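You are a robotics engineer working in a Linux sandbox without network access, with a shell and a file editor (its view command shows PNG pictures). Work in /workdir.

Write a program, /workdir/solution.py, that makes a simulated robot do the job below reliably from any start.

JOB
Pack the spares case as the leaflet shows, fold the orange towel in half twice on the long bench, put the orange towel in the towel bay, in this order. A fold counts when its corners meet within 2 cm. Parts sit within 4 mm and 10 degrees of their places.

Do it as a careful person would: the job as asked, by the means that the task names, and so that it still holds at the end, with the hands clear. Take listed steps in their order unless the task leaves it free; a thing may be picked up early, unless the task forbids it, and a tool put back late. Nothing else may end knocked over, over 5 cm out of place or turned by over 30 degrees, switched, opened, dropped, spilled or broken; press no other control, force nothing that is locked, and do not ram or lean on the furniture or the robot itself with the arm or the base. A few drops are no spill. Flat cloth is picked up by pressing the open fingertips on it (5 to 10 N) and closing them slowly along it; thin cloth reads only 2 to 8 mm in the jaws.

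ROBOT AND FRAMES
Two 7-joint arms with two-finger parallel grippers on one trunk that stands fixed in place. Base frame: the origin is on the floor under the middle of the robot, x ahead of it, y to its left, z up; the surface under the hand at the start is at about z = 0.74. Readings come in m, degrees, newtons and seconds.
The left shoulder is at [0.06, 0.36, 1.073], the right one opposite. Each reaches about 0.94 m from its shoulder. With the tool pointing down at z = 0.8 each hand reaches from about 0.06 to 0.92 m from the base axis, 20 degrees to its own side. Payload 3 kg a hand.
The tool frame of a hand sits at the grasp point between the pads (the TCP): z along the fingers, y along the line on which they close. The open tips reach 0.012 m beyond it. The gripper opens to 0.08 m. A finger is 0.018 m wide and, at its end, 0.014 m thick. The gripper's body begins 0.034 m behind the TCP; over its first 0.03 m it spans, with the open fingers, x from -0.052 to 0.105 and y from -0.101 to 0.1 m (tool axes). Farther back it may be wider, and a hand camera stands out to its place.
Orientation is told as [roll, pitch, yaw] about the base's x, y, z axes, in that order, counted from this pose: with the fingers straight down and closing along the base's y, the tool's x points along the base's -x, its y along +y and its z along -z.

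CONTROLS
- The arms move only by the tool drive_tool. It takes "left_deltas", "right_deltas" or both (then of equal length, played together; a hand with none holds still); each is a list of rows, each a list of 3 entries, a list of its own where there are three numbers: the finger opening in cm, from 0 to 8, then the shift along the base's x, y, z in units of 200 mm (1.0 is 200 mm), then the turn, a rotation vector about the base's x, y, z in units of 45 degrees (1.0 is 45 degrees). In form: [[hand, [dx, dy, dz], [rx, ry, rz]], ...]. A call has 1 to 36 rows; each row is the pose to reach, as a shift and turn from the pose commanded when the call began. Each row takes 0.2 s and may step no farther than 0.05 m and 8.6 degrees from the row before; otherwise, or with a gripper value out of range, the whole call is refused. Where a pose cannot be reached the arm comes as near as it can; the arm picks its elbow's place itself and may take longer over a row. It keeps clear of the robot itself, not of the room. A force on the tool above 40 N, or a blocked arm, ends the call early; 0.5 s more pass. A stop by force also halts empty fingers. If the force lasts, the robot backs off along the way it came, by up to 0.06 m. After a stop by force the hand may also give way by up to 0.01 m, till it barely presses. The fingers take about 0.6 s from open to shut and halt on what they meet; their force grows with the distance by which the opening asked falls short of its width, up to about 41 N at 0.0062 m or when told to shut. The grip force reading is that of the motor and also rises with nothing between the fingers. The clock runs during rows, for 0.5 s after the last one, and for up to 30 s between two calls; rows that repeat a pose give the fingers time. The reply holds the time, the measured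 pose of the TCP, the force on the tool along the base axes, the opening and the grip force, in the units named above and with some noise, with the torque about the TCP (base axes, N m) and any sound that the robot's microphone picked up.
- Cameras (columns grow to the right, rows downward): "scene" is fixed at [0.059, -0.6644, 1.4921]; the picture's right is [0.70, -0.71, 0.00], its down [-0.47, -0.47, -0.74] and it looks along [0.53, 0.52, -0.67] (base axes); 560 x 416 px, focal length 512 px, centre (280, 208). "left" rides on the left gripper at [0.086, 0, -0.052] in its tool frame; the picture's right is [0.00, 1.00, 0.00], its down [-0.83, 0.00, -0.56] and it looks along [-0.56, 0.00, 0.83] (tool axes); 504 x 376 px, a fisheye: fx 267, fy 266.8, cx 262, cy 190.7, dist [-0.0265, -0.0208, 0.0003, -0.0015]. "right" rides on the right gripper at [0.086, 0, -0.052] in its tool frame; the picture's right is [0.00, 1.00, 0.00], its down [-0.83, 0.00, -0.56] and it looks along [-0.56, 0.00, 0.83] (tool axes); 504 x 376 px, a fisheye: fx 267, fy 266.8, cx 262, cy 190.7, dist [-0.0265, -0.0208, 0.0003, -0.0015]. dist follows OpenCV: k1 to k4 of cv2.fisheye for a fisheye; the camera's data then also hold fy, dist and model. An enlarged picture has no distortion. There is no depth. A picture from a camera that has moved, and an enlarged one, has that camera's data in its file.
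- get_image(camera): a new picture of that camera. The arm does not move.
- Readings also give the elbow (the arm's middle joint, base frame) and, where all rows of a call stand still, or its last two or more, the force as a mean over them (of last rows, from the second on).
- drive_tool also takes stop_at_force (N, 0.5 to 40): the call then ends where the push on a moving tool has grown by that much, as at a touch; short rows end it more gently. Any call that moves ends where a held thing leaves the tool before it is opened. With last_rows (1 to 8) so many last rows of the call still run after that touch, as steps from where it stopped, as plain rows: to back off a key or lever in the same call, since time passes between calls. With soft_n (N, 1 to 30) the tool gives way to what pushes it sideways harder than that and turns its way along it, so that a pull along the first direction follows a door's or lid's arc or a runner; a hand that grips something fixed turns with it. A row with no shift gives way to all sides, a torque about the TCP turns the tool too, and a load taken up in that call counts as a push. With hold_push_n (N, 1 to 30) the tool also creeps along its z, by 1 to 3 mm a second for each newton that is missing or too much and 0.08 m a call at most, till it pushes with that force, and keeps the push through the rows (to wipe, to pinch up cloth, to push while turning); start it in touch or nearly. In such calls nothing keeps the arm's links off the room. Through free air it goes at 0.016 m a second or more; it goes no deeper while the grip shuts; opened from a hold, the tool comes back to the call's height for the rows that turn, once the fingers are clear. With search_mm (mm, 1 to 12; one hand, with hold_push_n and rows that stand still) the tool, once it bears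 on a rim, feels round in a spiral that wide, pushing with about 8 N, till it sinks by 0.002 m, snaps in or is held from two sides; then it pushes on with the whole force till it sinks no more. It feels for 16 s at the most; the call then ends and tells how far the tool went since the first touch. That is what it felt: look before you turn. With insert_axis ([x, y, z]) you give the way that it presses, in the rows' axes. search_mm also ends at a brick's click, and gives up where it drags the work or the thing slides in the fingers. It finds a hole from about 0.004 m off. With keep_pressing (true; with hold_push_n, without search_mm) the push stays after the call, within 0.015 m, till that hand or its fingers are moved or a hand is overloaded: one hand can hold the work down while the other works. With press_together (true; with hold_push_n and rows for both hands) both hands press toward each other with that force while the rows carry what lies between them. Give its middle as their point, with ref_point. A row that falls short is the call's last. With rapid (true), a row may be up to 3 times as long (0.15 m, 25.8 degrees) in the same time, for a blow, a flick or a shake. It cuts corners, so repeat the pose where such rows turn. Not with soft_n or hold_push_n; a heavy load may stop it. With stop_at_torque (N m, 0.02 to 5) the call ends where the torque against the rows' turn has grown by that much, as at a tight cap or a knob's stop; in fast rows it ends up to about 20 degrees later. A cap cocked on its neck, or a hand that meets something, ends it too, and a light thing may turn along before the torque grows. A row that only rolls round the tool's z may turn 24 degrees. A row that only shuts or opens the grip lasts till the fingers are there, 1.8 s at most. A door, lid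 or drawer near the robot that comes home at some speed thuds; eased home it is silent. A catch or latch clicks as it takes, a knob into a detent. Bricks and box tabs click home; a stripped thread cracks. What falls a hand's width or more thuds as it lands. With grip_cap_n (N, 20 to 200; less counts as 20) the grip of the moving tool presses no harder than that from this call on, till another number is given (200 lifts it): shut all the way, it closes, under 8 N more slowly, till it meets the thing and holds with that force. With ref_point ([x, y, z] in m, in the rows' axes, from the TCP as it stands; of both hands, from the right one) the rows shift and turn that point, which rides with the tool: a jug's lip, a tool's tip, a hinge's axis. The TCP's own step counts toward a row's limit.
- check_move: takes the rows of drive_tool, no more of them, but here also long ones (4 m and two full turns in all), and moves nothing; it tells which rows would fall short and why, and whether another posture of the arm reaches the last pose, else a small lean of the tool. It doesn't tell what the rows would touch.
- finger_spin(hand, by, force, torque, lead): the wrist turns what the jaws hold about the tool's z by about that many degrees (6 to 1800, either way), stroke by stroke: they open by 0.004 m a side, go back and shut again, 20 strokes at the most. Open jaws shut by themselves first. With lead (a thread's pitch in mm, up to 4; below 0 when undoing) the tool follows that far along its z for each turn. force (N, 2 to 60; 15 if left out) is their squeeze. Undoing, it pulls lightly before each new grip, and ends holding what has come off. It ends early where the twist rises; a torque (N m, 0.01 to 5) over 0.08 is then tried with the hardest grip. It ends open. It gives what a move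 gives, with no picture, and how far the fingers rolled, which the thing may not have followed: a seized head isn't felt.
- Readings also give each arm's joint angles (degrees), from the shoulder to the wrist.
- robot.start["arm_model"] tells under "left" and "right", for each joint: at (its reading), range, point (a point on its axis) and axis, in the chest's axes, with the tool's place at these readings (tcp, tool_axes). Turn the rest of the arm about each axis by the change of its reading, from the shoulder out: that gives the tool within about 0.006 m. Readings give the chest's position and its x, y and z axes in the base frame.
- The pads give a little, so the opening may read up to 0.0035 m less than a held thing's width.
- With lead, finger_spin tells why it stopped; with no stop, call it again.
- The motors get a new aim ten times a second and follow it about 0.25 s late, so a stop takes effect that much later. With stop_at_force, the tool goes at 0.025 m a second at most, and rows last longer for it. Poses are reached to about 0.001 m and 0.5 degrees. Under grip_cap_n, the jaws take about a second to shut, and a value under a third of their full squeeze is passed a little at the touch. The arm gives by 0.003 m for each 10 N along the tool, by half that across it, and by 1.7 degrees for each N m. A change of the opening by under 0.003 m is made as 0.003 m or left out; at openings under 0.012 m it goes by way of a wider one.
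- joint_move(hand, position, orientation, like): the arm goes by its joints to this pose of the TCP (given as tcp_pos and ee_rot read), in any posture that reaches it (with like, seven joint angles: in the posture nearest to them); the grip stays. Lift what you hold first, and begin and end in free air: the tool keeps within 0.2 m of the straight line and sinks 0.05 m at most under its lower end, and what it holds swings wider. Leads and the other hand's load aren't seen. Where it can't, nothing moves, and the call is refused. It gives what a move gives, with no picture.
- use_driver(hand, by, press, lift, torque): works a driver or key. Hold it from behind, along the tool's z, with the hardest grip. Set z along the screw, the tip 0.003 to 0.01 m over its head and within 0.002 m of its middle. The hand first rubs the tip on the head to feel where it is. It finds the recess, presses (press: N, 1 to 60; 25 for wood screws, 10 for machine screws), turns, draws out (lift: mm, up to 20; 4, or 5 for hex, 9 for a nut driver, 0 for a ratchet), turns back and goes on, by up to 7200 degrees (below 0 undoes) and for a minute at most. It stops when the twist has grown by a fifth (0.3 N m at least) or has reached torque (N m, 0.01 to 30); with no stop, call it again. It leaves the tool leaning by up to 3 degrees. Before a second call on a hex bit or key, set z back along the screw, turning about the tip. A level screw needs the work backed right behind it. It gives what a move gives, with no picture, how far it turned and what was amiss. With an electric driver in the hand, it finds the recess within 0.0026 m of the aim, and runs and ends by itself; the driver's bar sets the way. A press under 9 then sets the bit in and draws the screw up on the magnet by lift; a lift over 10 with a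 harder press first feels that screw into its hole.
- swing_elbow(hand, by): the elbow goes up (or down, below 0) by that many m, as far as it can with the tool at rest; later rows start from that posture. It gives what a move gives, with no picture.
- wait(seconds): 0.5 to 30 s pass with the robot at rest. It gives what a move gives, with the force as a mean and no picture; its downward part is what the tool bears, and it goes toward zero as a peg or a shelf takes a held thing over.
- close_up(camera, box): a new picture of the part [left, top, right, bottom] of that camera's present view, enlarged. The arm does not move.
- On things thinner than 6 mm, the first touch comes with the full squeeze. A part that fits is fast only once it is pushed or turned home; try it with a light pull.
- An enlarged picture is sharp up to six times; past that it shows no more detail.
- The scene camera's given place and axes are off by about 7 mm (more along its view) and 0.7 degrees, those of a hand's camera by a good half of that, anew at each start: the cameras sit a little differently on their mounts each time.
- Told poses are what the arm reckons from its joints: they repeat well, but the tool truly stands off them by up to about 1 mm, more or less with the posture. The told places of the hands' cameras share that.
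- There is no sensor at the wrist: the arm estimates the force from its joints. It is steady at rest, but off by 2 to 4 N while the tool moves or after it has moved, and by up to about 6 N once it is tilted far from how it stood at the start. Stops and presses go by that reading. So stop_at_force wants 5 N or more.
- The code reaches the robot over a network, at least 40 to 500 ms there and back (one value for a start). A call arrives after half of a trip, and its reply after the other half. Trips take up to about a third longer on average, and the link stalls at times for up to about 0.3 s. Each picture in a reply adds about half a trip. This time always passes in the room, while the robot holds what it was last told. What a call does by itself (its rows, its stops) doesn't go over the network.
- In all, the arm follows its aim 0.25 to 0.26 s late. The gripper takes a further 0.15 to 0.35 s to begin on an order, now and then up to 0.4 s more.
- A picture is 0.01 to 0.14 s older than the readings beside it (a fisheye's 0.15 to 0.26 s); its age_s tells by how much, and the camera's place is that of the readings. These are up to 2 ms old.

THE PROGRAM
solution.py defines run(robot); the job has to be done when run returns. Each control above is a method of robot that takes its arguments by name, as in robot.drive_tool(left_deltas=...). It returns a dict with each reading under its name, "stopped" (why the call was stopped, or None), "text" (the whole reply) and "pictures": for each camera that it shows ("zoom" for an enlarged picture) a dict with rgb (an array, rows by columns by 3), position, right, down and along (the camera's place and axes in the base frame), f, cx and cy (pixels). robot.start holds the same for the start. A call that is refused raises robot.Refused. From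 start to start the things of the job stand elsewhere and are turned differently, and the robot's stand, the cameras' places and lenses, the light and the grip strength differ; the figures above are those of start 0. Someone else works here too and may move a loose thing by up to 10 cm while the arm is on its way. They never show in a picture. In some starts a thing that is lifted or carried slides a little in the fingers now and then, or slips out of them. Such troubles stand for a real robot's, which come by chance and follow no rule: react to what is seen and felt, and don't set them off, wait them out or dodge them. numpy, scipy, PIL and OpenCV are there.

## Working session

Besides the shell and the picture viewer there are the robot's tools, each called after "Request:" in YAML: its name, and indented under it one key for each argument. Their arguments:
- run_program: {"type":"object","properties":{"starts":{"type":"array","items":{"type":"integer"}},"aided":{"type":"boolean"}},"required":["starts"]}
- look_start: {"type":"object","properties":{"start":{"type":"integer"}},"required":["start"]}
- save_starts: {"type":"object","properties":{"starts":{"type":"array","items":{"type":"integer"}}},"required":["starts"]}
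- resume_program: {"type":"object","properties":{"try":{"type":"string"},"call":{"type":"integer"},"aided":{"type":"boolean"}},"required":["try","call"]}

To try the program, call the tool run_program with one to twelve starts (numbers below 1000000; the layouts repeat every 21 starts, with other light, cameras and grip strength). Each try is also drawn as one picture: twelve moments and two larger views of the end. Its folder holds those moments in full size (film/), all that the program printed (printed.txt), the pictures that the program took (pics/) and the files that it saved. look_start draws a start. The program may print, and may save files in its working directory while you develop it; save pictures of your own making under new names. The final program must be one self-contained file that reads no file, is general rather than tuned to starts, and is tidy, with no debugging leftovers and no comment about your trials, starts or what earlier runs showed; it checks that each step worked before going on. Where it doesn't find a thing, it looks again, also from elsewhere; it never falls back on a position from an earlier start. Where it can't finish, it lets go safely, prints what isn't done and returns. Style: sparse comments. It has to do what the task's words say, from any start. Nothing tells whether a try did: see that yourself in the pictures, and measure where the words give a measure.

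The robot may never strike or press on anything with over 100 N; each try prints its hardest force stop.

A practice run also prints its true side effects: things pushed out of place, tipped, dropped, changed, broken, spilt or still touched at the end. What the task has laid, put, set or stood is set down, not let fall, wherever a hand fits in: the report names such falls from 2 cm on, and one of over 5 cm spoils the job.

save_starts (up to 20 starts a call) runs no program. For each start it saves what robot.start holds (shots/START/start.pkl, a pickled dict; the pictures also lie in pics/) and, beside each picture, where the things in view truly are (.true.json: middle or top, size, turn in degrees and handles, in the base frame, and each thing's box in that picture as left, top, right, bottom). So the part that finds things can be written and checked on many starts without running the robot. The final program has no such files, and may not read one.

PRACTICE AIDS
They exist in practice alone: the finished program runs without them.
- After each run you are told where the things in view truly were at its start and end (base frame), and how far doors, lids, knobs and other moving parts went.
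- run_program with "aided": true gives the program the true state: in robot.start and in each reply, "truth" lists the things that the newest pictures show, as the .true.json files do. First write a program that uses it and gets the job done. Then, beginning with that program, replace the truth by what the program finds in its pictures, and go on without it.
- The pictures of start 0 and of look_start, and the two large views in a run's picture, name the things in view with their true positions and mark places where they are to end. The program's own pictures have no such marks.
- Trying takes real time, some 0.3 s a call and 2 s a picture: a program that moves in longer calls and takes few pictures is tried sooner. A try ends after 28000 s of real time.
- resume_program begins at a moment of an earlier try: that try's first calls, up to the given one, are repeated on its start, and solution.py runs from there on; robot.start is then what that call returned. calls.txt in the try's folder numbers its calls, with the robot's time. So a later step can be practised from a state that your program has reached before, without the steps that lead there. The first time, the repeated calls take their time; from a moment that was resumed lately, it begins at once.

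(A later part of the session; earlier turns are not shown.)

```bash
cd /workdir; cat src/70_towel.py
```

```text
# ---------------------------------------------------------------- handling the towel

class Nip(NamedTuple):
    """How an edge is gathered into the jaws, and how far beyond them it falls when they open."""
    opening: float
    inset: float
    roll: float
    dip: float
    press: float
    least: float
    lead: float
    height: float
    throw: float

    def arc(self, edge, goal, way, R, roll):
        """Tool poses: open on the edge, shut, seven on the way over, and open again."""
        t = np.linspace(0, 1, 7)[:, None]
        spot = at(edge + self.inset * way, BENCH + 0.018)
        shut = spot + (self.opening / 2 - 0.005) * way
        start, end = shut + self.lead * way + 0.027 * UP, at(goal - self.throw * way, BENCH + self.height)
        over = start + (0.3 - 0.3 * np.cos(np.pi * t) + 0.4 * t) * (end - start) + 0.062 * np.sin(np.pi * t) * UP
        rolls = np.r_[self.roll, self.roll + self.dip, np.linspace(self.roll, roll, 7), roll]
        return (np.r_[[spot, shut], over, [end + 0.019 * way + 0.0105 * UP]],
                turn(np.radians(rolls)[:, None] * np.cross(UP, way)) @ R)


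ONE_LAYER = Nip(opening=0.05, inset=0.022, roll=-3, dip=-5, press=8, least=0.002, lead=0.025, height=0.036, throw=0.049)
TWO_LAYERS = Nip(opening=0.06, inset=0.025, roll=-8, dip=-11, press=12, least=0.0055, lead=0.012, height=0.044, throw=0.0345)


class Towel:
    """Spreads the towel, folds it twice and stows it.

    In the second fold the outer layer has the longer way round, by LAG. The first fold is made askew by about
    half of that, so that the four tips end up as close together as they can.
    """
    LAG, SKEW = 0.023, 0.009
    # How the top tip drifts as it falls in the second fold, and how the lowest creeps while the towel is carried.
    DRIFT, CREEP = np.array([0, -0.002]), np.array([0.004, -0.002])
    # How far back and how high the hands go to lay the towel. A step back on landing keeps the held hem from tucking under.
    TRAIL = (0.295, 0.265), (0.245, 0.2), (0.18, 0.167), (0.018, 0.042), (0.03, 0.022), (0, 0.021)

    def __init__(self, rig, site):
        self.rig, self.site, self.place = rig, site, site.towel.mean(0)
        self.obstacles = site.obstacles()
        # Spots where the jaws got no hold since the towel was last lifted, and spots that a hand did not get to.
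        self.missed, self.barred = [], []
        # The ways to the open end and to the open side of the folded towel, and to the hem that it was last laid by.
        self.ways, self.hem = None, -site.bench.axes[:, 1]
        self.home, self.line = self.find_home()

    def look(self, layers=1):
        rig, reach = self.rig, {1: 0.24, 2: 0.2, 4: 0.15}[layers]
        for _ in range(3):
            middle, plans = at(self.place, BENCH), []
            for hand in SIDE:
                yaw = heading(middle - SHOULDER[hand])
                eyes = middle + np.array([[-0.13, -0.07, 0], [-0.13, 0.07, 0], [-0.03, 0, 0]]) @ spin(yaw).T
                eyes[:, 2] += 0.13 + 1.1 * reach
                plans.append((max(viewpoint(hand, eye, middle, yaw)[1] for eye in eyes) + 0.05 * SIDE[hand], hand, eyes))
            _, hand, eyes = min(plans, key=lambda plan: plan[0])
            rig.park(OTHER[hand])
            views = []
            for eye in eyes:
                rig.face(hand, eye, middle)
                views.append(rig.look(hand, middle, reach))
            cloth = Cloth(views, middle, 0.7 * layers * LAYER)
            self.place = cloth.centre
            if cloth.whole:
                break
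            reach = 0.27
        return cloth

    def cost(self, hand, p, R, opening):
        """For stacks of poses: the strain, or more than 1 where the hand would touch something."""
        gap = hand_gaps(p, R, opening, self.obstacles).min(1)
        return np.maximum(strain(hand, p, R), 1 + (0.006 - gap) / 0.02)

    def pinch_pose(self, hand, spot, yaws, width, pitches=(0, -8, 8, 16)):
        """The easiest way to set a hand on a spot, with its cost."""
        options = list(itertools.product(yaws, pitches))
        R = np.array([tool(*option) for option in options])
        p = at(spot, BENCH + LAYER) - TIP * R[..., 2]
        cost = np.maximum(self.cost(hand, p, R, width), 1.5 + self.site.bench.distance(spot) / 0.02)
        best = np.argmin(np.maximum(cost, 0.5) + [0.006 * abs(pitch - pitches[0]) for _, pitch in options])
        return (p[best], R[best]), cost[best]

    def pinch_poses(self, holds, width):
        """Poses for two hands at (spot, direction to the other hand) and whether the hands swap them, or None."""
        swap = 1 if holds[0][0][1] > holds[1][0][1] else -1
        chord = swap * (holds[0][0] - holds[1][0])
        pitches = (0, -8, 8, 16) if norm(chord) > 0.15 else (-8, -15)
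        found = [self.pinch_pose(hand, spot, [heading(way)], width, pitches)
                 for hand, (spot, way) in zip(SIDE, holds[::swap])]
        poses, costs = zip(*found)
        if max(costs) < 0.9 and arms_apart(*poses) > 0.045 and abs(heading(chord) - 90) < 56 and norm(chord) > 0.12:
            return dict(zip(SIDE, poses)), swap
        return None

    def approach(self, poses, width, *heights):
        """Bring open hands down over their poses; whether they got there."""
        rig = self.rig
        rig.park(*[hand for hand in SIDE if hand not in poses])
        if len(poses) > 1:
            rig.gather(poses, width)
        stops = {hand: [rig.over(hand), (at(p, SAFE), eased(hand, at(p, SAFE), R))] + [(p + z * UP, R) for z in heights]
                 for hand, (p, R) in poses.items()}
        stopped = rig.move_both(stops, width)
        if stopped:
            self.barred += [p for p, _ in poses.values()]
            rig.park(*poses)
        return not stopped

    def shut_on(self, rows, press):
        """Play rows that shut the jaws while they press; where a jolt ends them early, go on from there."""
        rig = self.rig
        for _ in range(4):
            if not rig.drive(rows, hold_push_n=press):
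                return
            done = min(sum(g > rig.opening(hand) + 0.002 for _, _, g in rows[hand]) for hand in rows)
            rows = {hand: [(at(p, rig.pose(hand)[0][2]), R, min(g, rig.opening(hand)))
                           for p, R, g in poses[done:done + 1] * 3 + poses[done:]] for hand, poses in rows.items()}

    def lift(self, poses, width, least, by):
        """Lift the shut hands a little; unless each holds enough cloth, put it down again. Whether they hold it."""
        rig = self.rig
        starts = {hand: (rig.pose(hand)[0], R) for hand, (_, R) in poses.items()}
        rig.move_both({hand: [(p + by, R)] for hand, (p, R) in starts.items()}, grip=0, rest=2)
        empty = [hand for hand in poses if rig.opening(hand) < least]
        if empty:
            self.missed += [poses[hand][0] for hand in empty]
            rig.move_both({hand: [(p + LAYER * UP, R)] for hand, (p, R) in starts.items()})
            self.release(poses, width)
        else:
            self.missed = []
        return not empty

    def pinch(self, poses, width, thickness, press=7, least=0.002):
        """Press the fingertips on the cloth, close them along it and lift; whether every hand holds it."""
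        rig = self.rig
        if not self.approach(poses, width, thickness + 0.015):
            return False
        for hand, (p, R) in poses.items():
            for _ in range(3):
                rig.move(hand, (p - 0.015 * UP, R), stop_at_force=6, pace=0.3)
                if rig.pose(hand)[0][2] < p[2] + thickness:
                    break
        openings = np.r_[[width] * 3, np.arange(width, 0.016, -0.006), [0] * 4]
        self.shut_on({hand: [(*rig.pose(hand), g) for g in openings] for hand in poses}, press)
        return self.lift(poses, width, least, 0.025 * UP)

    def release(self, hands, width):
        rig = self.rig
        rig.set_grip(hands, list(np.linspace(0.012, width, 4)) + [width] * 2)
        rig.move_both({hand: [rig.over(hand)] for hand in hands})

    def unpinch(self, hands, way, width, press):
        """Open the jaws on the cloth with the rear fingers at rest, so that the front ones draw the ridge flat."""
        rig = self.rig
        shut = max(rig.opening(hand) for hand in hands) + 0.003
        openings = np.r_[[0] * 3, np.arange(width, shut + 0.004, -0.006)[::-1], width, width]
        shifts = np.maximum(np.r_[0, openings[:-1]] - shut, 0) / 2
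        rig.drive({hand: [(rig.pose(hand)[0] + shift * way, rig.pose(hand)[1], g) for shift, g in zip(shifts, openings)]
                   for hand in hands}, hold_push_n=press)
        rig.move_both({hand: [rig.over(hand)] for hand in hands})

    def hold_poses(self, middle, line, span):
        """Both hands on a line, with their cameras outward."""
        poses = {}
        for hand, side in SIDE.items():
            p = middle + side * span / 2 * bearing(line)
            poses[hand] = p, eased(hand, p, tool(line + 90 + 90 * side, -10 * (span < 0.15)))
        return poses

    def lay_end(self, sense, span, width, length, run, hands=SIDE):
        """Where the hands end, and the heading of their line, to lay a cloth of this size near its folding place."""
        spots, options = self.site.spots(), []
        shape = np.array([[x, y, 0] for x in np.linspace(0.015 - length - run, 0.04, 7)
                          for y in np.linspace(-width / 2, width / 2, 7)])
        slack = np.clip(0.015 - shape[:, 0] - length, 0, None) * 0.6
        for line in self.line + np.array([0, -12, 12]):
            way, load, apart = bearing(line - 90 * sense), 0, 1
            room = (self.site.room(spots[:, None] + shape @ spin(heading(way)).T) + slack).min(1)
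            for back, rise, leans in ((0, 0.02, [0]), (length + run, length, [-12, 0, 20])):
                poses = {hand: (spots + rise * UP + SIDE[hand] * span / 2 * bearing(line) - back * way,
                                tool(line + 90 + 90 * SIDE[hand])) for hand in hands}
                for hand, (p, R) in poses.items():
                    load = np.maximum(load, np.min([strain(hand, p, leaning(hand, p, R, by)) for by in leans], axis=0))
                if span > 0.16:
                    apart = np.minimum(apart, arms_apart(*poses.values()))
            astray = norm(spots - (length / 2 - 0.028) * way - self.home) + 0.002 * abs(line - self.line)
            score = (np.minimum(room, 0.01) - 0.3 * np.maximum(load - 0.8, 0) - 25 * np.maximum(0.06 - apart, 0) ** 2
                     - 0.25 * astray)
            for i in np.argsort(-score)[:30]:
                poses = self.hold_poses(spots[i] + 0.022 * UP, line, span)
                cost = max(self.cost(hand, poses[hand][0][None], poses[hand][1][None], 0.04)[0] for hand in hands)
                options.append((score[i] - (cost > 1), spots[i], line))
        return max(options, key=lambda option: option[0])[1:]

    def lay(self, sense, span):
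        """Lift the cloth between both hands and draw it out on the bench, sideways to their line."""
        rig, drop, run = self.rig, 0.245, 0.05
        end, line = self.lay_end(sense, span, EDGE, drop, run)
        left, right = (rig.pose(hand)[0] for hand in SIDE)
        middle, line0, span0 = (left + right) / 2, heading(left - right), norm(left - right)
        way, top = bearing(line - 90 * sense), BENCH + drop + 0.045

        def through(stops, **options):
            poses = [self.hold_poses(*stop) for stop in stops]
            return rig.move_both({hand: [pose[hand] for pose in poses] for hand in SIDE}, **options)

        start, lifted = at(end - (drop + run) * way, top), at(middle, BENCH + 0.205)
        stops = [(at(lifted + t * (start - lifted), top), line0 + t * (line - line0), span0) for t in np.linspace(0.2, 1, 5)]
        if not through([(lifted, line0, span0)] + stops, rest=2) and span > span0 + 0.004:
            through([(start, line, max(span - 0.015, span0)), (start, line, span)], stop_at_force=9, pace=0.4)
        holding = [hand for hand in SIDE if rig.opening(hand) > 0.0015]
        if len(holding) < 2:
            self.place = middle
            rig.park(*[hand for hand in SIDE if hand not in holding])
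            for hand in holding:
                self.trail(hand)
            return
        span = norm(rig.pose("left")[0] - rig.pose("right")[0])
        stops = [(at(end - back * way, BENCH + height), line, span) for back, height in self.TRAIL]
        if through(stops, rest=2) and through(stops[-3:]):
            rig.move_both({hand: [(at(rig.pose(hand)[0], BENCH + 0.022), rig.pose(hand)[1])] for hand in SIDE},
                          stop_at_force=8)
        self.unpinch(SIDE, way, 0.044, 5)
        self.place, self.hem = end - 0.095 * way, way

    def trail(self, hand):
        """Lift the cloth with one hand and draw it out on the bench."""
        rig = self.rig
        end, line = self.lay_end(-1, 0, 0.2, 0.35, 0, [hand])
        way, yaw = bearing(line + 90), min(line, line - 180, key=lambda yaw: abs(wrap(yaw + 45 * SIDE[hand])))
        stops = [at(end - back * way, BENCH + height) for back, height in
                 ((0.2, 0.39), (0.35, 0.38), (0.29, 0.28), (0.14, 0.12), (-0.02, 0.045), (0, 0.024))]
        stops = [(p, eased(hand, p, tool(yaw))) for p in stops]
        p, R = rig.over(hand, BENCH + 0.33 if self.site.case.distance(rig.pose(hand)[0]) < 0 else SAFE)
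        if rig.move(hand, (p, eased(hand, p, R)), *stops, rest=2) and rig.opening(hand) > 0.0015:
            rig.move(hand, *stops[-3:], stop_at_force=10)
        self.place = at(rig.pose(hand)[0], BENCH) - 0.17 * way * (rig.opening(hand) > 0.0015)
        self.release([hand], 0.045)

    # Spreading

    def edge_holds(self, cloth):
        """Pairs of spots on one edge of the towel, most promising first, with the length of cloth between them."""
        plans = []
        for a, b in itertools.permutations([corner for corner in cloth.corners if corner.score > 0.12], 2):
            chord = b.point - a.point
            if 0.13 < norm(chord) < EDGE + 0.025:
                skew = max(angle(a.ways[0], chord), angle(b.ways[1], -chord))
                promise = np.sqrt(a.score * b.score) * (0.6 + norm(chord) / EDGE) / (1 + (skew / 50) ** 2)
                plans.append((promise, [a.hold(0), b.hold(1)], EDGE - 2 * INSET))
        for corner, k in itertools.product(cloth.corners, (0, 1)):
            length = min(corner.lengths[k], EDGE)
            if length > 0.135:
                end = corner.point + (length - 0.02) * corner.ways[k]
                end = cloth.outline[norm(cloth.outline - end).argmin()]
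                along = unit(end - corner.point)
                spot = end + 0.03 * np.cross(UP, along) * (1 - 2 * k)
                holds = [corner.hold(k), (spot, -along)][::1 - 2 * k]
                plans.append((corner.score * length / EDGE, holds, 0))
        plans = [(promise * 0.5 ** sum(self.misses(spot) for spot, _ in holds), holds, span)
                 for promise, holds, span in plans]
< truncated lines 267-274 >
...edge and draw it out; whether there were such spots."""
        for holds, span in self.edge_holds(cloth):
            plan = self.pinch_poses(holds, 0.04)
            if plan:
                (poses, swap), spots = plan, [spot for spot, _ in holds]
                if self.pinch(poses, 0.04, max(cloth.read(cloth.height, spots).max(), 0) + 0.002):
                    self.lay(-swap, max(span, norm(spots[0] - spots[1])))
                return True
        return False

    def spread_by_tip(self, cloth):
        """Hang the towel from one point and draw it out, which bares the corner farthest from there."""
        holds = [(corner.score, *corner.hold(k)) for corner in cloth.corners if corner.score > 0.1 for k in (0, 1)]
        for point in cloth.outline[::15]:
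            inward = unit(cloth.centre - point)
            holds.append((0, point + 0.036 * inward, spin(45 * len(self.missed)) @ inward))
        options = []
        for (score, spot, way), hand in itertools.product(holds, SIDE):
            pose, cost = self.pinch_pose(hand, spot, heading(way) + np.array([0, 180]), 0.042)
            worth = score + 3 * norm(spot - cloth.centre) - max(cost, 0.5) - 5 * (cost > 0.9) - 0.5 * self.misses(spot)
            options.append((worth, hand, pose))
        worth, hand, pose = max(options, key=lambda option: option[0])
        if worth < -3:
            raise Trouble("the towel lies out of reach")
        if self.pinch({hand: pose}, 0.042, max(cloth.read(cloth.height, pose[0]), 0) + 0.012):
            self.trail(hand)

    def draw_out(self, cloth, corners=None):
        """One step toward a flat towel; by the corners of its top layer, if these are known."""
        cloth.corners = corners or cloth.corners
        if not self.spread_by_edge(cloth):
            self.spread_by_tip(cloth)

    def spread(self):
        """Returns the plan of the folds, once the towel lies flat where there is room for them."""
        for _ in range(16):
            cloth = self.look()
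            corners = cloth.square()
            if corners is not None and self.site.room(corners).min() > -0.01:
                cost, plan = self.plan_folds(corners, cloth.outline)
                if cost < 1.1:
                    return plan
            self.draw_out(cloth)
        raise Trouble("the towel does not come to lie flat")

    # Folding

    def best_arc(self, hand, nip, edge, goal, way, cameras):
        """The cost and the poses of the easiest way for a hand to turn an edge over."""
        options = list(itertools.product(cameras, (0, -11, -22), (30, 22)))
        p, R = map(np.array, zip(*[nip.arc(edge, goal, way, tool(heading(-camera), pitch), roll)
                                   for camera, pitch, roll in options]))
        # A straight wrist can bend on a little the other way.
        load = np.minimum(strain(hand, p, R), strain(hand, p, leaning(hand, p, R, -20)) - 0.05).max(1)
        low = [0, 1, 2, -2, -1]
        gap = [hand_gaps(ps[low], Rs[low], nip.opening, self.obstacles).min() for ps, Rs in zip(p, R)]
        cost = np.maximum(load, 1 + (0.005 - np.array(gap)) / 0.03) + 0.1 * max(self.misses(p[0, 0]) - 2, 0)
        rank = np.maximum(cost, 0.6) + [0.004 * -pitch + 0.02 * (30 - roll) for _, pitch, roll in options]
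        best = np.argmin(rank + (cost > 1))
        return max(cost[best], min(rank[best], 1)), (p[best], R[best])

    def first_fold(self, tips, goals, open_end, outline):
        """The cost and the arcs of laying an edge on the opposite one; both are given from left to right."""
        way = unit((goals - tips).sum(0))
        left, costs, arcs = np.cross(UP, way) * np.sign(way[0]), [], {}
        for (hand, side), tip, goal in zip(SIDE.items(), tips, goals):
            inset = -0.03 * side * left
            cost, arcs[hand] = self.best_arc(hand, ONE_LAYER, onto(outline, tip + inset, way),
                                             goal + inset + self.SKEW * open_end, way, [side * left])
            costs.append(cost)
        return max(*costs, 1.09 - arms_apart(*arcs.values()).min() / 0.15), arcs

    def second_fold(self, tip, goal, open_side, outline):
        """The cost and the arc of turning one end of the strip over, so that its lower tip lands on a goal."""
        way = unit(goal - tip)
        inset = -0.06 * np.cross(UP, way) * np.sign(np.cross(UP, way) @ open_side)
        plans = [(*self.best_arc(hand, TWO_LAYERS, onto(outline, tip + inset, way), goal + inset, way, [inset, -inset]), hand)
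                 for hand in SIDE]
        cost, arc, hand = min(plans, key=lambda plan: plan[0])
        return cost, {hand: arc}

    def plan_folds(self, corners, outline):
        """The cost of the best way to fold the flat towel; its first arcs and the tips that these lay the edge on."""
        plans = []
        for k in range(4):
            goals, tips = np.roll(corners, k, axis=0)[[[0, 1], [3, 2]]]
            if goals[0, 1] < goals[1, 1]:
                goals, tips = goals[::-1], tips[::-1]
            if abs(heading(goals[0] - goals[1]) - 90) < 56:
                # The hem that the towel was laid by may be wavy, and then it falls too far.
                wavy = 0.04 * (angle(tips[0] - goals[0], self.hem) < 45)
                for stay, move in (goals, goals[::-1]):
                    first, arcs = self.first_fold(tips, goals, unit(stay - move), outline)
                    second, _ = self.second_fold(move, stay, goals[0] - tips[0], outline)
                    plans.append((max(first, second, 0.8) + 0.05 * min(first, second) + wavy, (arcs, np.array([stay, move]))))
        return min(plans, key=lambda plan: plan[0], default=(np.inf, None))

    def find_home(self):
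        """The best place for the flat towel, and the heading of its edges from right to left."""
        def effort(option, errors):
            cost, spot, line = option
            squares = [Slab(spot + error, line, [EDGE / 2] * 2) for error in errors]
            return 0.6 * cost + np.mean([self.plan_folds(square.corners(BENCH)[[0, 2, 6, 4]], square.border(BENCH))[0]
                                         for square in squares])

        spots, options = self.site.spots(0.012), []
        for line in wrap(self.site.bench.yaw + np.array([180, 170, 190, 160, 200])):
            room = self.site.room(spots[:, None] + Slab([0, 0], line, [EDGE / 2] * 2).border(0, 0.03)).min(1)
            cost = 12 * np.maximum(0.035 - room, 0) + 3 * np.abs(spots[:, 0] - 0.54) + 0.005 * abs(line - 90)
            options += [(cost[i], spots[i], line) for i in np.argsort(cost + 0.5 * np.abs(spots[:, 1]))[:40:4]]
        options = sorted(options, key=lambda option: option[0])[:24]
        options = sorted(options, key=lambda option: effort(option, np.zeros((1, 3))))[:6]
        return min(options, key=lambda option: effort(option, offsets(0.008, 2)))[1:]

    def turn_over(self, nip, arcs):
        """Gather an edge into the jaws, carry it over and let it fall forward; whether the jaws got hold of it."""
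        rig = self.rig
        poses = {hand: (p[0], R[0]) for hand, (p, R) in arcs.items()}
        if not self.approach(poses, nip.opening, 0.03, 0.012):
            return False
        # The hands follow as they close, so that the inner fingers stay where they are.
        openings = np.r_[[nip.opening] * 6, np.arange(nip.opening, 0.016, -0.006), [0] * 4]
        shares = np.minimum((nip.opening - np.r_[nip.opening, openings[:-1]]) / (nip.opening - 0.01), 1)
        self.shut_on({hand: [(p[0] + 0.006 * UP + t * (p[1] - p[0]),
                              turn(min(1.25 * t, 1) ** 1.5 * turn_between(R[0], R[1])) @ R[0], g)
                             for t, g in zip(shares, openings)] for hand, (p, R) in arcs.items()}, nip.press)
        if not self.lift(poses, nip.opening, nip.least, np.mean([p[2] - p[1] for p, _ in arcs.values()], axis=0)):
            return False
        rig.move_both({hand: list(zip(p[3:-1], R[3:-1])) for hand, (p, R) in arcs.items()}, rest=1)
        openings = np.r_[np.linspace(0.014, 0.05, 5), 0.05, 0.05]
        shares = np.r_[0, (openings[:-1] - 0.008) / 0.042]
        rig.drive({hand: [(p[-2] + t * (p[-1] - p[-2]), R[-1], g) for t, g in zip(shares, openings)]
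                   for hand, (p, R) in arcs.items()})
        rig.move_both({hand: [(p[-1] + 0.07 * UP, R[-1])] for hand, (p, R) in arcs.items()})
        return True

    # The tips, from the lowest in the folded towel to the topmost, are reckoned along its two ways.

    def corner_tips(self, cloth, ways, level, expected):
        """Look straight down on the corner that two ways point to; returns its tips."""
        hand = cloth.views[0].hand
        spot = at(cloth.outline[(cloth.outline @ ways.sum(0)).argmax()] - 0.005 * ways.sum(0), BENCH + level)
        self.rig.face(hand, spot + 0.25 * UP, spot)
        return cloth.tips(self.rig.look(hand, spot, 0.08), ways, level, expected)

    def top_corner(self, tip, inset, sign=1):
        ways = self.ways * [[-sign], [-1]]
        return Corner(tip @ self.ways + inset * ways.sum(0), ways)

    def strip_tips(self, cloth, lower):
        """Where the strip's four tips lie, given where the lower ones were."""
        stay, move = (self.corner_tips(cloth, self.ways * np.c_[sign], 1.5 * LAYER, lambda top: [tip * sign]) * sign
                      for tip, sign in zip(lower, ([1, 1], [-1, 1])))
        return np.r_[stay, move[::-1]]

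    def folded(self, strip):
        """Where the tips of the strip are to lie after the second fold."""
        apart = (strip[2] - strip[3]) * [-1, 1] + [self.LAG, 0]
        middle = (strip[0] + self.CREEP / 2 + strip[1]) / 2
        return np.array([strip[0], strip[1], middle + apart / 2, middle - apart / 2])

    def stack_tips(self, cloth, tips, fixed, level):
        """Where the folded towel's tips lie, given how they should; the lowest few are taken to be in their places."""
        return self.corner_tips(cloth, self.ways, level + 3.5 * LAYER,
                                lambda top: np.r_[tips[:fixed], tips[fixed:3] - tips[3] + top])

    def gap(self, tips, creep=1):
        """The widest gap between the tips, now or after the lowest has crept."""
        tips = np.r_[tips, [tips[0] + creep * self.CREEP]]
        return max(norm(tips[:4] - tips[:4, None]).max(), norm(tips[1:] - tips[1:, None]).max())

    def fold_twice(self, tolerance):
        """Returns the picture of the folded towel and its tips, or None if the folds did not come off."""
        arcs, lower = self.spread()
        open_end = unit(lower[0] - lower[1])
        self.ways = np.array([open_end, np.cross(UP, open_end) * np.sign(np.cross(UP, open_end) @ (lower[0] - self.place))])
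        if not self.turn_over(ONE_LAYER, arcs):
            self.home, self.line = self.find_home()
            return None
        self.place = lower.mean(0) - EDGE / 4 * self.ways[1]
        for _ in range(3):
            cloth = self.look(2)
            strip = self.strip_tips(cloth, lower @ self.ways.T)
            tips = self.folded(strip)
            if not cloth.oblong(EDGE / 2, EDGE) or self.gap(tips) > tolerance:
                self.draw_out(cloth, [self.top_corner(strip[1], 0.004), self.top_corner(strip[2], 0.004, -1)])
                return None
            tip, goal = np.array([strip[3], tips[3] - self.DRIFT]) @ self.ways + BENCH * UP
            cost, arcs = self.second_fold(tip, goal, self.ways[1], cloth.outline)
            if cost < 1.15 and self.turn_over(TWO_LAYERS, arcs):
                break
        self.place = lower[0] - EDGE / 4 * self.ways.sum(0)
        cloth = self.look(4)
        tips = self.stack_tips(cloth, tips, 2, 0)
        if not cloth.oblong(EDGE / 2, EDGE / 2) or self.gap(tips) > tolerance:
            self.draw_out(cloth, [self.top_corner(tips[3], 0.011)])
            return None
        return cloth, tips

    # Stowing

    def stow(self, corners):
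        """Hang the folded towel from near its spine and trail it into the bay; whether the jaws got hold of it.

        Both fingers must press on all four layers, away from the stiff folded edges, or the lowest slips out.
        """
        rig, case, (back, open_side), plans = self.rig, self.site.case, self.ways, []
        spine, bay = corners[np.argsort(corners @ back)[:2]].mean(0), case.world(BAY)
        spots = spine + np.array([[0.057, 0.021], [0.068, 0.008]]) @ self.ways
        aside = 0.016 * open_side @ np.cross(UP, back)
        trail = np.array([[x, aside, z] for x, z in
                          ((0.1, 0.16), (0.095, 0.118), (0.07, 0.088), (0.04, 0.068), (0.01, 0.053), (-0.01, 0.045))])
        for hand, side, pitch in itertools.product(SIDE, (90, -90), range(-32, 33, 8)):
            grabs = [self.pinch_pose(hand, spot, [heading(back) + side], 0.08, [pitch]) for spot in spots]
            pose, cost = grabs[int(grabs[0][1] > 1.1)]
            for yaw, roll in itertools.product(case.yaw + np.array([0, 90, 180, 270]), range(-24, 25, 12)):
                R = turn(np.radians(roll) * bearing(yaw + 90)) @ tool(yaw + side, pitch)
                path = bay + trail @ spin(yaw).T
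                load = max(cost, self.cost(hand, path, np.tile(R, (len(path), 1, 1)), 0.08).max(), 0.6)
                effort = abs(pitch) / 150 + abs(roll) / 60 + rows_needed(hand, pose, (path[0], R)) / 400
                if load < 1.15:
                    plans.append((load + effort + (load > 0.95), hand, pose, [(p, R) for p in path], yaw))
        if not plans:
            raise Trouble("there is no room to take the folded towel")
        _, hand, pose, stops, yaw = min(plans, key=lambda plan: plan[0])
        if not self.pinch({hand: pose}, 0.08, 5 * LAYER, 10, 0.012):
            return False
        lifted = [(at(pose[0] + ahead * back, BENCH + height), pose[1])
                  for ahead, height in ((0.03, 0.065), (0.06, 0.12), (0.06, 0.2))]
        rig.go({hand: [*lifted, (at(stops[0][0], BENCH + 0.2), stops[0][1]), stops[0]]}, pace=0.8, rest=2)
        rig.move(hand, *stops[1:], pace=0.6)
        self.release([hand], 0.08)
        self.place, self.ways = bay, self.ways @ spin(yaw - heading(back)).T
        return True

    def in_bay(self, cloth):
        return (np.abs(self.site.case.local(cloth.outline) - BAY)[:, :2] < [0.096, 0.092]).all()

    def put_away(self, cloth, tips, tolerance):
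        """Whether the folded towel has come to lie in its bay, still folded."""
        self.obstacles = self.site.obstacles()
        for _ in range(4):
            if self.stow(cloth.quad()[0]):
                tips[0] += self.CREEP
            cloth = self.look(4)
            tips = self.stack_tips(cloth, tips, 0, (FLOOR - BENCH) * self.in_bay(cloth))
            if not cloth.oblong(EDGE / 2, EDGE / 2) or self.gap(tips, 0) > tolerance:
                self.draw_out(cloth, [self.top_corner(tips[3], 0.011)])
                return False
            if self.in_bay(cloth):
                return True
        return False
```

```bash
cd /workdir; sed -n 262,278p src/70_towel.py; cat src/50_planning.py
```

```text
                spot = end + 0.03 * np.cross(UP, along) * (1 - 2 * k)
                holds = [corner.hold(k), (spot, -along)][::1 - 2 * k]
                plans.append((corner.score * length / EDGE, holds, 0))
        plans = [(promise * 0.5 ** sum(self.misses(spot) for spot, _ in holds), holds, span)
                 for promise, holds, span in plans]
        return [plan[1:] for plan in sorted(plans, key=lambda plan: -plan[0]) if plan[0] > 0.12]

    def misses(self, spot):
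        return (sum(norm((spot - other)[:2]) < 0.025 for other in self.missed)
                + 3 * sum(norm((spot - other)[:2]) < 0.012 for other in self.barred))

    def spread_by_edge(self, cloth):
        """Hang the towel from two spots on an edge and draw it out; whether there were such spots."""
        for holds, span in self.edge_holds(cloth):
            plan = self.pinch_poses(holds, 0.04)
            if plan:
                (poses, swap), spots = plan, [spot for spot, _ in holds]
# ---------------------------------------------------------------- planning how to move a part

def hand_skin():
    """Points on the shut gripper, and the way each of them goes as it opens."""
    points, ways = [], []
    for k, (low, high) in enumerate(hand_boxes(0)):
        spacing = 0.006 if k < 4 else 0.011 if k in (4, 6, 7, 8) else 0.02
        grid = np.array(list(itertools.product(*[np.linspace(a, b, int((b - a) / spacing) + 2) for a, b in zip(low, high)])))
        grid = grid[(grid == high).any(1) | (grid == low)[:, :2].any(1)]
        points.append(grid)
        ways.append(np.tile([0, 0.5 * np.sign(low[1] + high[1]) * (k < 4), 0], (len(grid), 1)))
    return np.float32(np.concatenate(points)), np.float32(np.concatenate(ways))


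class Terrain:
    """The height of all that is on the bench but one part, with a narrow and with a wide margin round it."""
    CELL, CORNER, SIZE = 0.001, np.array([0.0, -1.0]), (1800, 1300)
    SKIN, WAYS = hand_skin()

    def __init__(self, site, without):
        height = np.full(self.SIZE, BENCH, np.float32)

        def paint(points):
            cells = np.int32((points[:, :2] - self.CORNER) / self.CELL)
            cv2.fillConvexPoly(height, cv2.convexHull(cells), float(points[:, 2].max()))

        paint(site.board.corners(BOARD_TOP))
        paint(site.case.corners(RIM))
        paint(site.case.world(box_corners([-0.094, -0.171, FOAM], [0.094, -0.011, FOAM])))
        paint(site.case.world(box_corners([-0.093, -0.006, FLOOR], [0.093, 0.171, FLOOR])))
        pieces = [part.world(shape.rings[i:i + 2].reshape(-1, 3)) for shape, part in site.parts.items()
                  if shape is not without for i in range(len(shape.materials))]
        part = site.parts[without]
        if len(site.towel):
            on_top = norm((site.towel - part.centre)[:, :2]).min() < 0.03
            pieces.append(site.towel * [1, 1, 0] + (part.bottom() - 0.008 if on_top else BENCH + 0.06) * UP)
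        if site.leaflet:
            pieces += [site.leaflet.world(box_corners([-0.225, -0.11 + 0.134 * t, 0], [0.225, 0.11, BENCH + 0.03 + 0.265 * t]))
                       for t in np.linspace(0, 1, 10)]
        for piece in sorted(pieces, key=lambda piece: piece[:, 2].max()):
            paint(piece)
        self.heights = np.dstack([cv2.dilate(height, cv2.getStructuringElement(cv2.MORPH_ELLIPSE, (size, size)))
                                  for size in (3, 11)])

    def headroom(self, points):
        cells = np.int32((points[..., :2] - np.float32(self.CORNER)) / self.CELL)
        under = self.heights[cells[..., 1].clip(0, self.SIZE[0] - 1), cells[..., 0].clip(0, self.SIZE[1] - 1)]
        return (points[..., 2:] - under).min(-2)

    def clearance(self, p, R, openings):
        """For stacks of poses: how far the hand could sink, with the narrow and with the wide margin."""
        points = self.SKIN + np.float32(openings).reshape(-1, 1, 1) * self.WAYS
        return self.headroom(points @ np.float32(R).transpose(0, 2, 1) + np.float32(p)[:, None])

    def cost(self, hand, p, R, openings, lenient=False):
        """For stacks of poses that the hand comes down to: a cost, infinite where it cannot."""
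        load = np.maximum(strain(hand, p, R, 0.202), strain(hand, p * [1, 1, 0] + SAFE * UP, R, 0.202))
        cost = np.where((load < 0.85 + 0.1 * lenient) & (R[:, 2, 2] < -0.3), np.maximum(load - 0.45, 0) ** 2 * 3, np.inf)
        for chunk in np.array_split(np.nonzero(cost < np.inf)[0], len(p) // 500 + 1):
            narrow, wide = self.clearance(p[chunk], R[chunk], openings[chunk]).T
            cost[chunk] += np.where(narrow > 0.0015 - 0.003 * lenient, 0.3 * ramp(wide, 0.003, 0)
                                    + 0.25 * ramp(narrow, 0.006, 0.0015) + ramp(narrow, 0.0015, -0.0015), np.inf)
        return cost


class Holds:
    """Ways to hold a shape: poses of the tool in its frame, the widths there and all over, and a cost for each."""

    def __init__(self, p, R, width, girth, cost):
        self.p, self.R, self.width, self.girth, self.cost = p, R, width, girth, cost

    def __getitem__(self, which):
        return Holds(self.p[which], self.R[which], self.width[which], self.girth[which], self.cost[which])

    def clear_in(self, shape, postures):
        """The holds that keep the hand off the bench while the shape rests on it in one of some postures."""
        corners = np.concatenate([box_corners(*box) for box in hand_boxes(0.03)])
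        lowest = [self.p @ axes[2] + (axes[2] @ self.R @ corners.T).min(1) + shape.depth(axes) for axes in postures]
        return self[np.max(lowest, axis=0) > 0.0015]

    def poses(self, centres, axes):
        """The tool's poses for each hold (rows) with the part in each of some poses."""
        return centres + np.einsum("mij,nj->nmi", axes, self.p), axes @ self.R[:, None]

    def costs(self, hand, terrain, centres, axes, play, lenient=False):
        p, R = self.poses(centres, axes)
        openings = np.repeat(self.girth + 2 * play, len(axes))
        return terrain.cost(hand, p.reshape(-1, 3), R.reshape(-1, 3, 3), openings, lenient).reshape(p.shape[:2])


def find_holds(shape, pitches, asides, short=0.0):
    """The holds at some angles to the shape's axis, with the TCP on the axis or some way back from it.

    The fingertips may fall a little short of the axis.
    """
    yaw, pitch, level, aside = np.array(list(itertools.product(
        [0] if shape.round else [0, 90], pitches, np.arange(0.008, shape.height + 0.009, 0.002) - shape.height / 2, asides))).T
    R = np.array([tool(*angles) for angles in zip(yaw, pitch)])
    p = level[:, None] * UP - aside[:, None] * unit(R[..., 2] * [1, 1, 0])
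    widths = 2 * (shape.widths[0] + shape.widths[1] * (yaw[:, None] > 0))
    girth = widths.max(1)
    x, _, z = np.moveaxis((shape.levels[:, None] * UP - p[:, None]) @ R, -1, 0)
    depth = np.min([0.009 - np.abs(x), TIP + short - z, z + 0.008], axis=0)
    width = (widths * (depth > -0.001)).max(1)
    touch = ramp(depth, 0.0005, 0.005) * (widths > width[:, None] - (0.009 if shape.soft else 0.0012))
    grip = np.minimum(touch.sum(1) * shape.height / len(shape.levels), 0.009)
    lever = np.abs(touch @ shape.levels) / (touch.sum(1) + 1e-6) * np.abs(np.sin(np.radians(pitch)))
    clear = hand_gaps(p, R, 0.08, shape.skin)[:, 4:].min(1) > 0.005
    grip = grip * clear * (width > 0.008) * (width > (0.9 if shape.soft else 0.5) * girth)
    slant = np.abs(pitch) * (np.abs(pitches).min() == 0)
    cost = 0.6 * (1 - grip / grip.max()) + 4 * lever + 8 * aside + 0.008 * slant + 0.3 * (yaw > 0)
    holds = Holds(p, R, width, girth, cost + 0.3 * (width < 0.75 * widths.max(1)))
    return holds[grip > (0.5 if shape.soft else 0.25) * grip.max()]


def end_holds(shape):
    """The holds on a lying shape's two ends."""
    downs = [[1.0, 0, 0]] if shape.round else [[0, 1.0, 0], [0, -1.0, 0]]
    options = list(itertools.product(downs, (UP, -UP), (0, 0.004, 0.008), (0, -0.004, 0.004)))
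    R = np.array([np.c_[np.cross(across, down), across, down] for down, across, _, _ in options])
    p = np.array([axes @ [aside, 0, -back] for axes, (_, _, back, aside) in zip(R, options)])
    width = np.full(len(p), shape.height)
    return Holds(p, R, width, width, 30 * norm(p))


def turns(shape):
    """The turns about its axis that leave a shape as it is."""
    return np.array([spin(yaw) for yaw in range(0, 360, 15 if shape.round else 180)])


def levelled(part):
    """The part with its y axis level, if it is round."""
    if not part.shape.round:
        return part.axes
    y = unit(np.cross(UP, part.axis)) if 3 < part.tilt() < 177 else unit(np.cross(part.axis, [1, 0, 0]))
    return np.c_[np.cross(y, part.axis), y, part.axis]


class Goals:
    """Poses in which a part may be let go, with a cost for each."""

    def __init__(self, centres, axes, cost, in_case):
        self.centres, self.axes = np.repeat(centres, len(axes), axis=0), np.tile(axes, (len(centres), 1, 1))
        self.cost, self.in_case, self.play = np.repeat(cost, len(axes)), in_case, 0.003 if in_case else 0.007

    def costs(self, hand, terrain, holds, lenient=False):
        return self.cost + holds.costs(hand, terrain, self.centres, self.axes, self.play, lenient)


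def pocket_goals(site, shape):
    """In the pocket, or a little short of its floor where the fingers have no room."""
    seat, short = site.seat(shape), np.array([0, 0.003, 0.006, 0.008])
    return Goals(seat.centre + short[:, None] * UP, seat.axes @ turns(shape), 30 * short, True)


def bench_goals(site, shape, postures):
    """On free spots of the bench that the right hand reaches well."""
    spots = site.spots(0.02)
    others = np.concatenate([site.towel] + [part.skin() for other, part in site.parts.items() if other is not shape])
    room = np.minimum(site.room(spots), norm(spots[:, None, :2] - others[::3, :2]).min(1))
    load = strain("right", spots + 0.04 * UP, np.tile(tool(45), (len(spots), 1, 1)))
    cost = 8 * np.maximum(0.075 - room, 0) + np.maximum(load - 0.4, 0) + 0.2 * norm(spots - at(site.board.centre, BENCH))
    chosen = []
    for i in np.argsort(cost):
        if room[i] > 0.035 and len(chosen) < 8 and all(norm(spots[i] - spots[k]) > 0.06 for k in chosen):
            chosen.append(i)
    axes = np.array([spin(yaw) @ R for yaw in range(0, 360, 20) for R in postures])
    return Goals(spots[chosen] + shape.depth(axes[0]) * UP, axes, cost[chosen], False)


class Move:
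    """A hand, its hold on a part, its pose and the jaws' play at the pick, and where the part is to go."""

    def __init__(self, cost, hand, hold, pose, play, goals, goal):
        self.cost, self.hand, self.hold, self.pose, self.goals, self.goal = cost, hand, hold, pose, goals, goal
        self.width, self.girth, self.opening = hold.width[0], hold.girth[0], hold.girth[0] + 2 * play


def best_move(hand, terrain, part, holds, goals, shunned, lenient):
    """The cheapest way for a hand to take a part to one of some goals, or None."""
    axes = levelled(part) @ turns(part.shape)
    p, R = holds.poses(part.centre, axes)
    play = 0.0025 if lenient else PLAY
    picks = holds.cost[:, None] + holds.costs(hand, terrain, part.centre, axes, play, lenient) + 0.4 * np.abs(R[..., 2, 1])
    for other in shunned:
        picks += 0.5 * (norm(p - other[0]) < 0.008) * (norm(R - other[1]).max(-1) < 0.4)
    best = None
    for i in np.argsort(picks.min(1))[:60]:
        if not picks[i].min() + goals.cost.min() < (best.cost if best else np.inf):
            break
        q, S = (stack[0] for stack in holds[[i]].poses(goals.centres, goals.axes))
        total = (picks[i][:, None] + goals.costs(hand, terrain, holds[[i]])
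                 + 0.0005 * angle(R[i, :, None, :, 0], S[:, :, 0]))
        j, k = np.unravel_index(total.argmin(), total.shape)
        if total[j, k] < (best.cost if best else np.inf):
            best = Move(total[j, k], hand, holds[[i]], (p[i, j], R[i, j]), play, goals, (q[k], S[k]))
    return best


def plan_move(site, terrain, part, shunned):
    """Into the pocket if one move does it; else to the bench: upright, lying ready for that, or just with more room."""
    shape, tilt = part.shape, part.tilt()
    standing, inverted = [np.eye(3)], [lean(180)]
    lying = [lean(side) @ spin(0 if shape.round else 90) for side in (90, -90)]

    def holds_for(postures, pitches, asides):
        return find_holds(shape, pitches, asides).clear_in(shape, postures)

    def staged(postures, next_holds):
        goals, ready = bench_goals(site, shape, postures), next_holds.clear_in(shape, postures)
        ready = ready[np.argsort(ready.cost)[:16]]
        goals.cost += np.min([ready.costs(hand, terrain, goals.centres, goals.axes, PLAY) for hand in SIDE], axis=(0, 1))
        return goals

    def options():
        if tilt < 50:
            yield 0, ["right"], holds_for(standing, (0, 12, -12, 24, -24, 35), [0]), pocket_goals(site, shape)
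            yield 1, SIDE, holds_for(standing, (0, 15, -15, 30, -30, 45), [0]), bench_goals(site, shape, standing)
            return
        righting = holds_for(standing, (55, 62, 70, -35, -40), np.arange(0, 0.0115, 0.0016))
        if tilt < 125:
            yield 0, SIDE, righting, bench_goals(site, shape, standing)
        pitches = (90, -90, 75, -75, 105, -105) if tilt < 125 else (145, 140, -125, -120)
        laying, goals = holds_for(lying, pitches, np.arange(0, 0.009, 0.002)), staged(lying, righting)
        yield 1.5, SIDE, laying, goals
        yield 2, SIDE, end_holds(shape), goals
        if tilt > 125:
            yield 3, SIDE, holds_for(inverted, (180, 165, -165, 150, -150), [0]), staged(inverted, laying)

    def last_resorts():
        """A part that has fallen into a corner is taken by as much of it as the fingertips reach."""
        pitches = np.outer([1, -1], tilt + np.array([0, -15, 15, -30, 30])).ravel()
        holds = find_holds(shape, pitches, np.arange(0, 0.0165, 0.002), 0.4 * shape.radius)
        postures = standing if tilt < 40 else lying if tilt < 140 else inverted
        yield 0, SIDE, holds.clear_in(shape, postures), bench_goals(site, shape, postures)
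        if 40 <= tilt < 140:
            yield 0.5, SIDE, end_holds(shape), bench_goals(site, shape, lying)

    def choose(choices, lenient):
        best, least = None, np.inf
        for penalty, hands, holds, goals in choices:
            for move in filter(None, [best_move(hand, terrain, part, holds, goals, shunned, lenient) for hand in hands]):
                if move.cost + penalty < least:
                    best, least = move, move.cost + penalty
            if least < 1.25:
                break
        return best

    return choose(options(), False) or (None if site.seated(part) else choose(last_resorts(), True))
```

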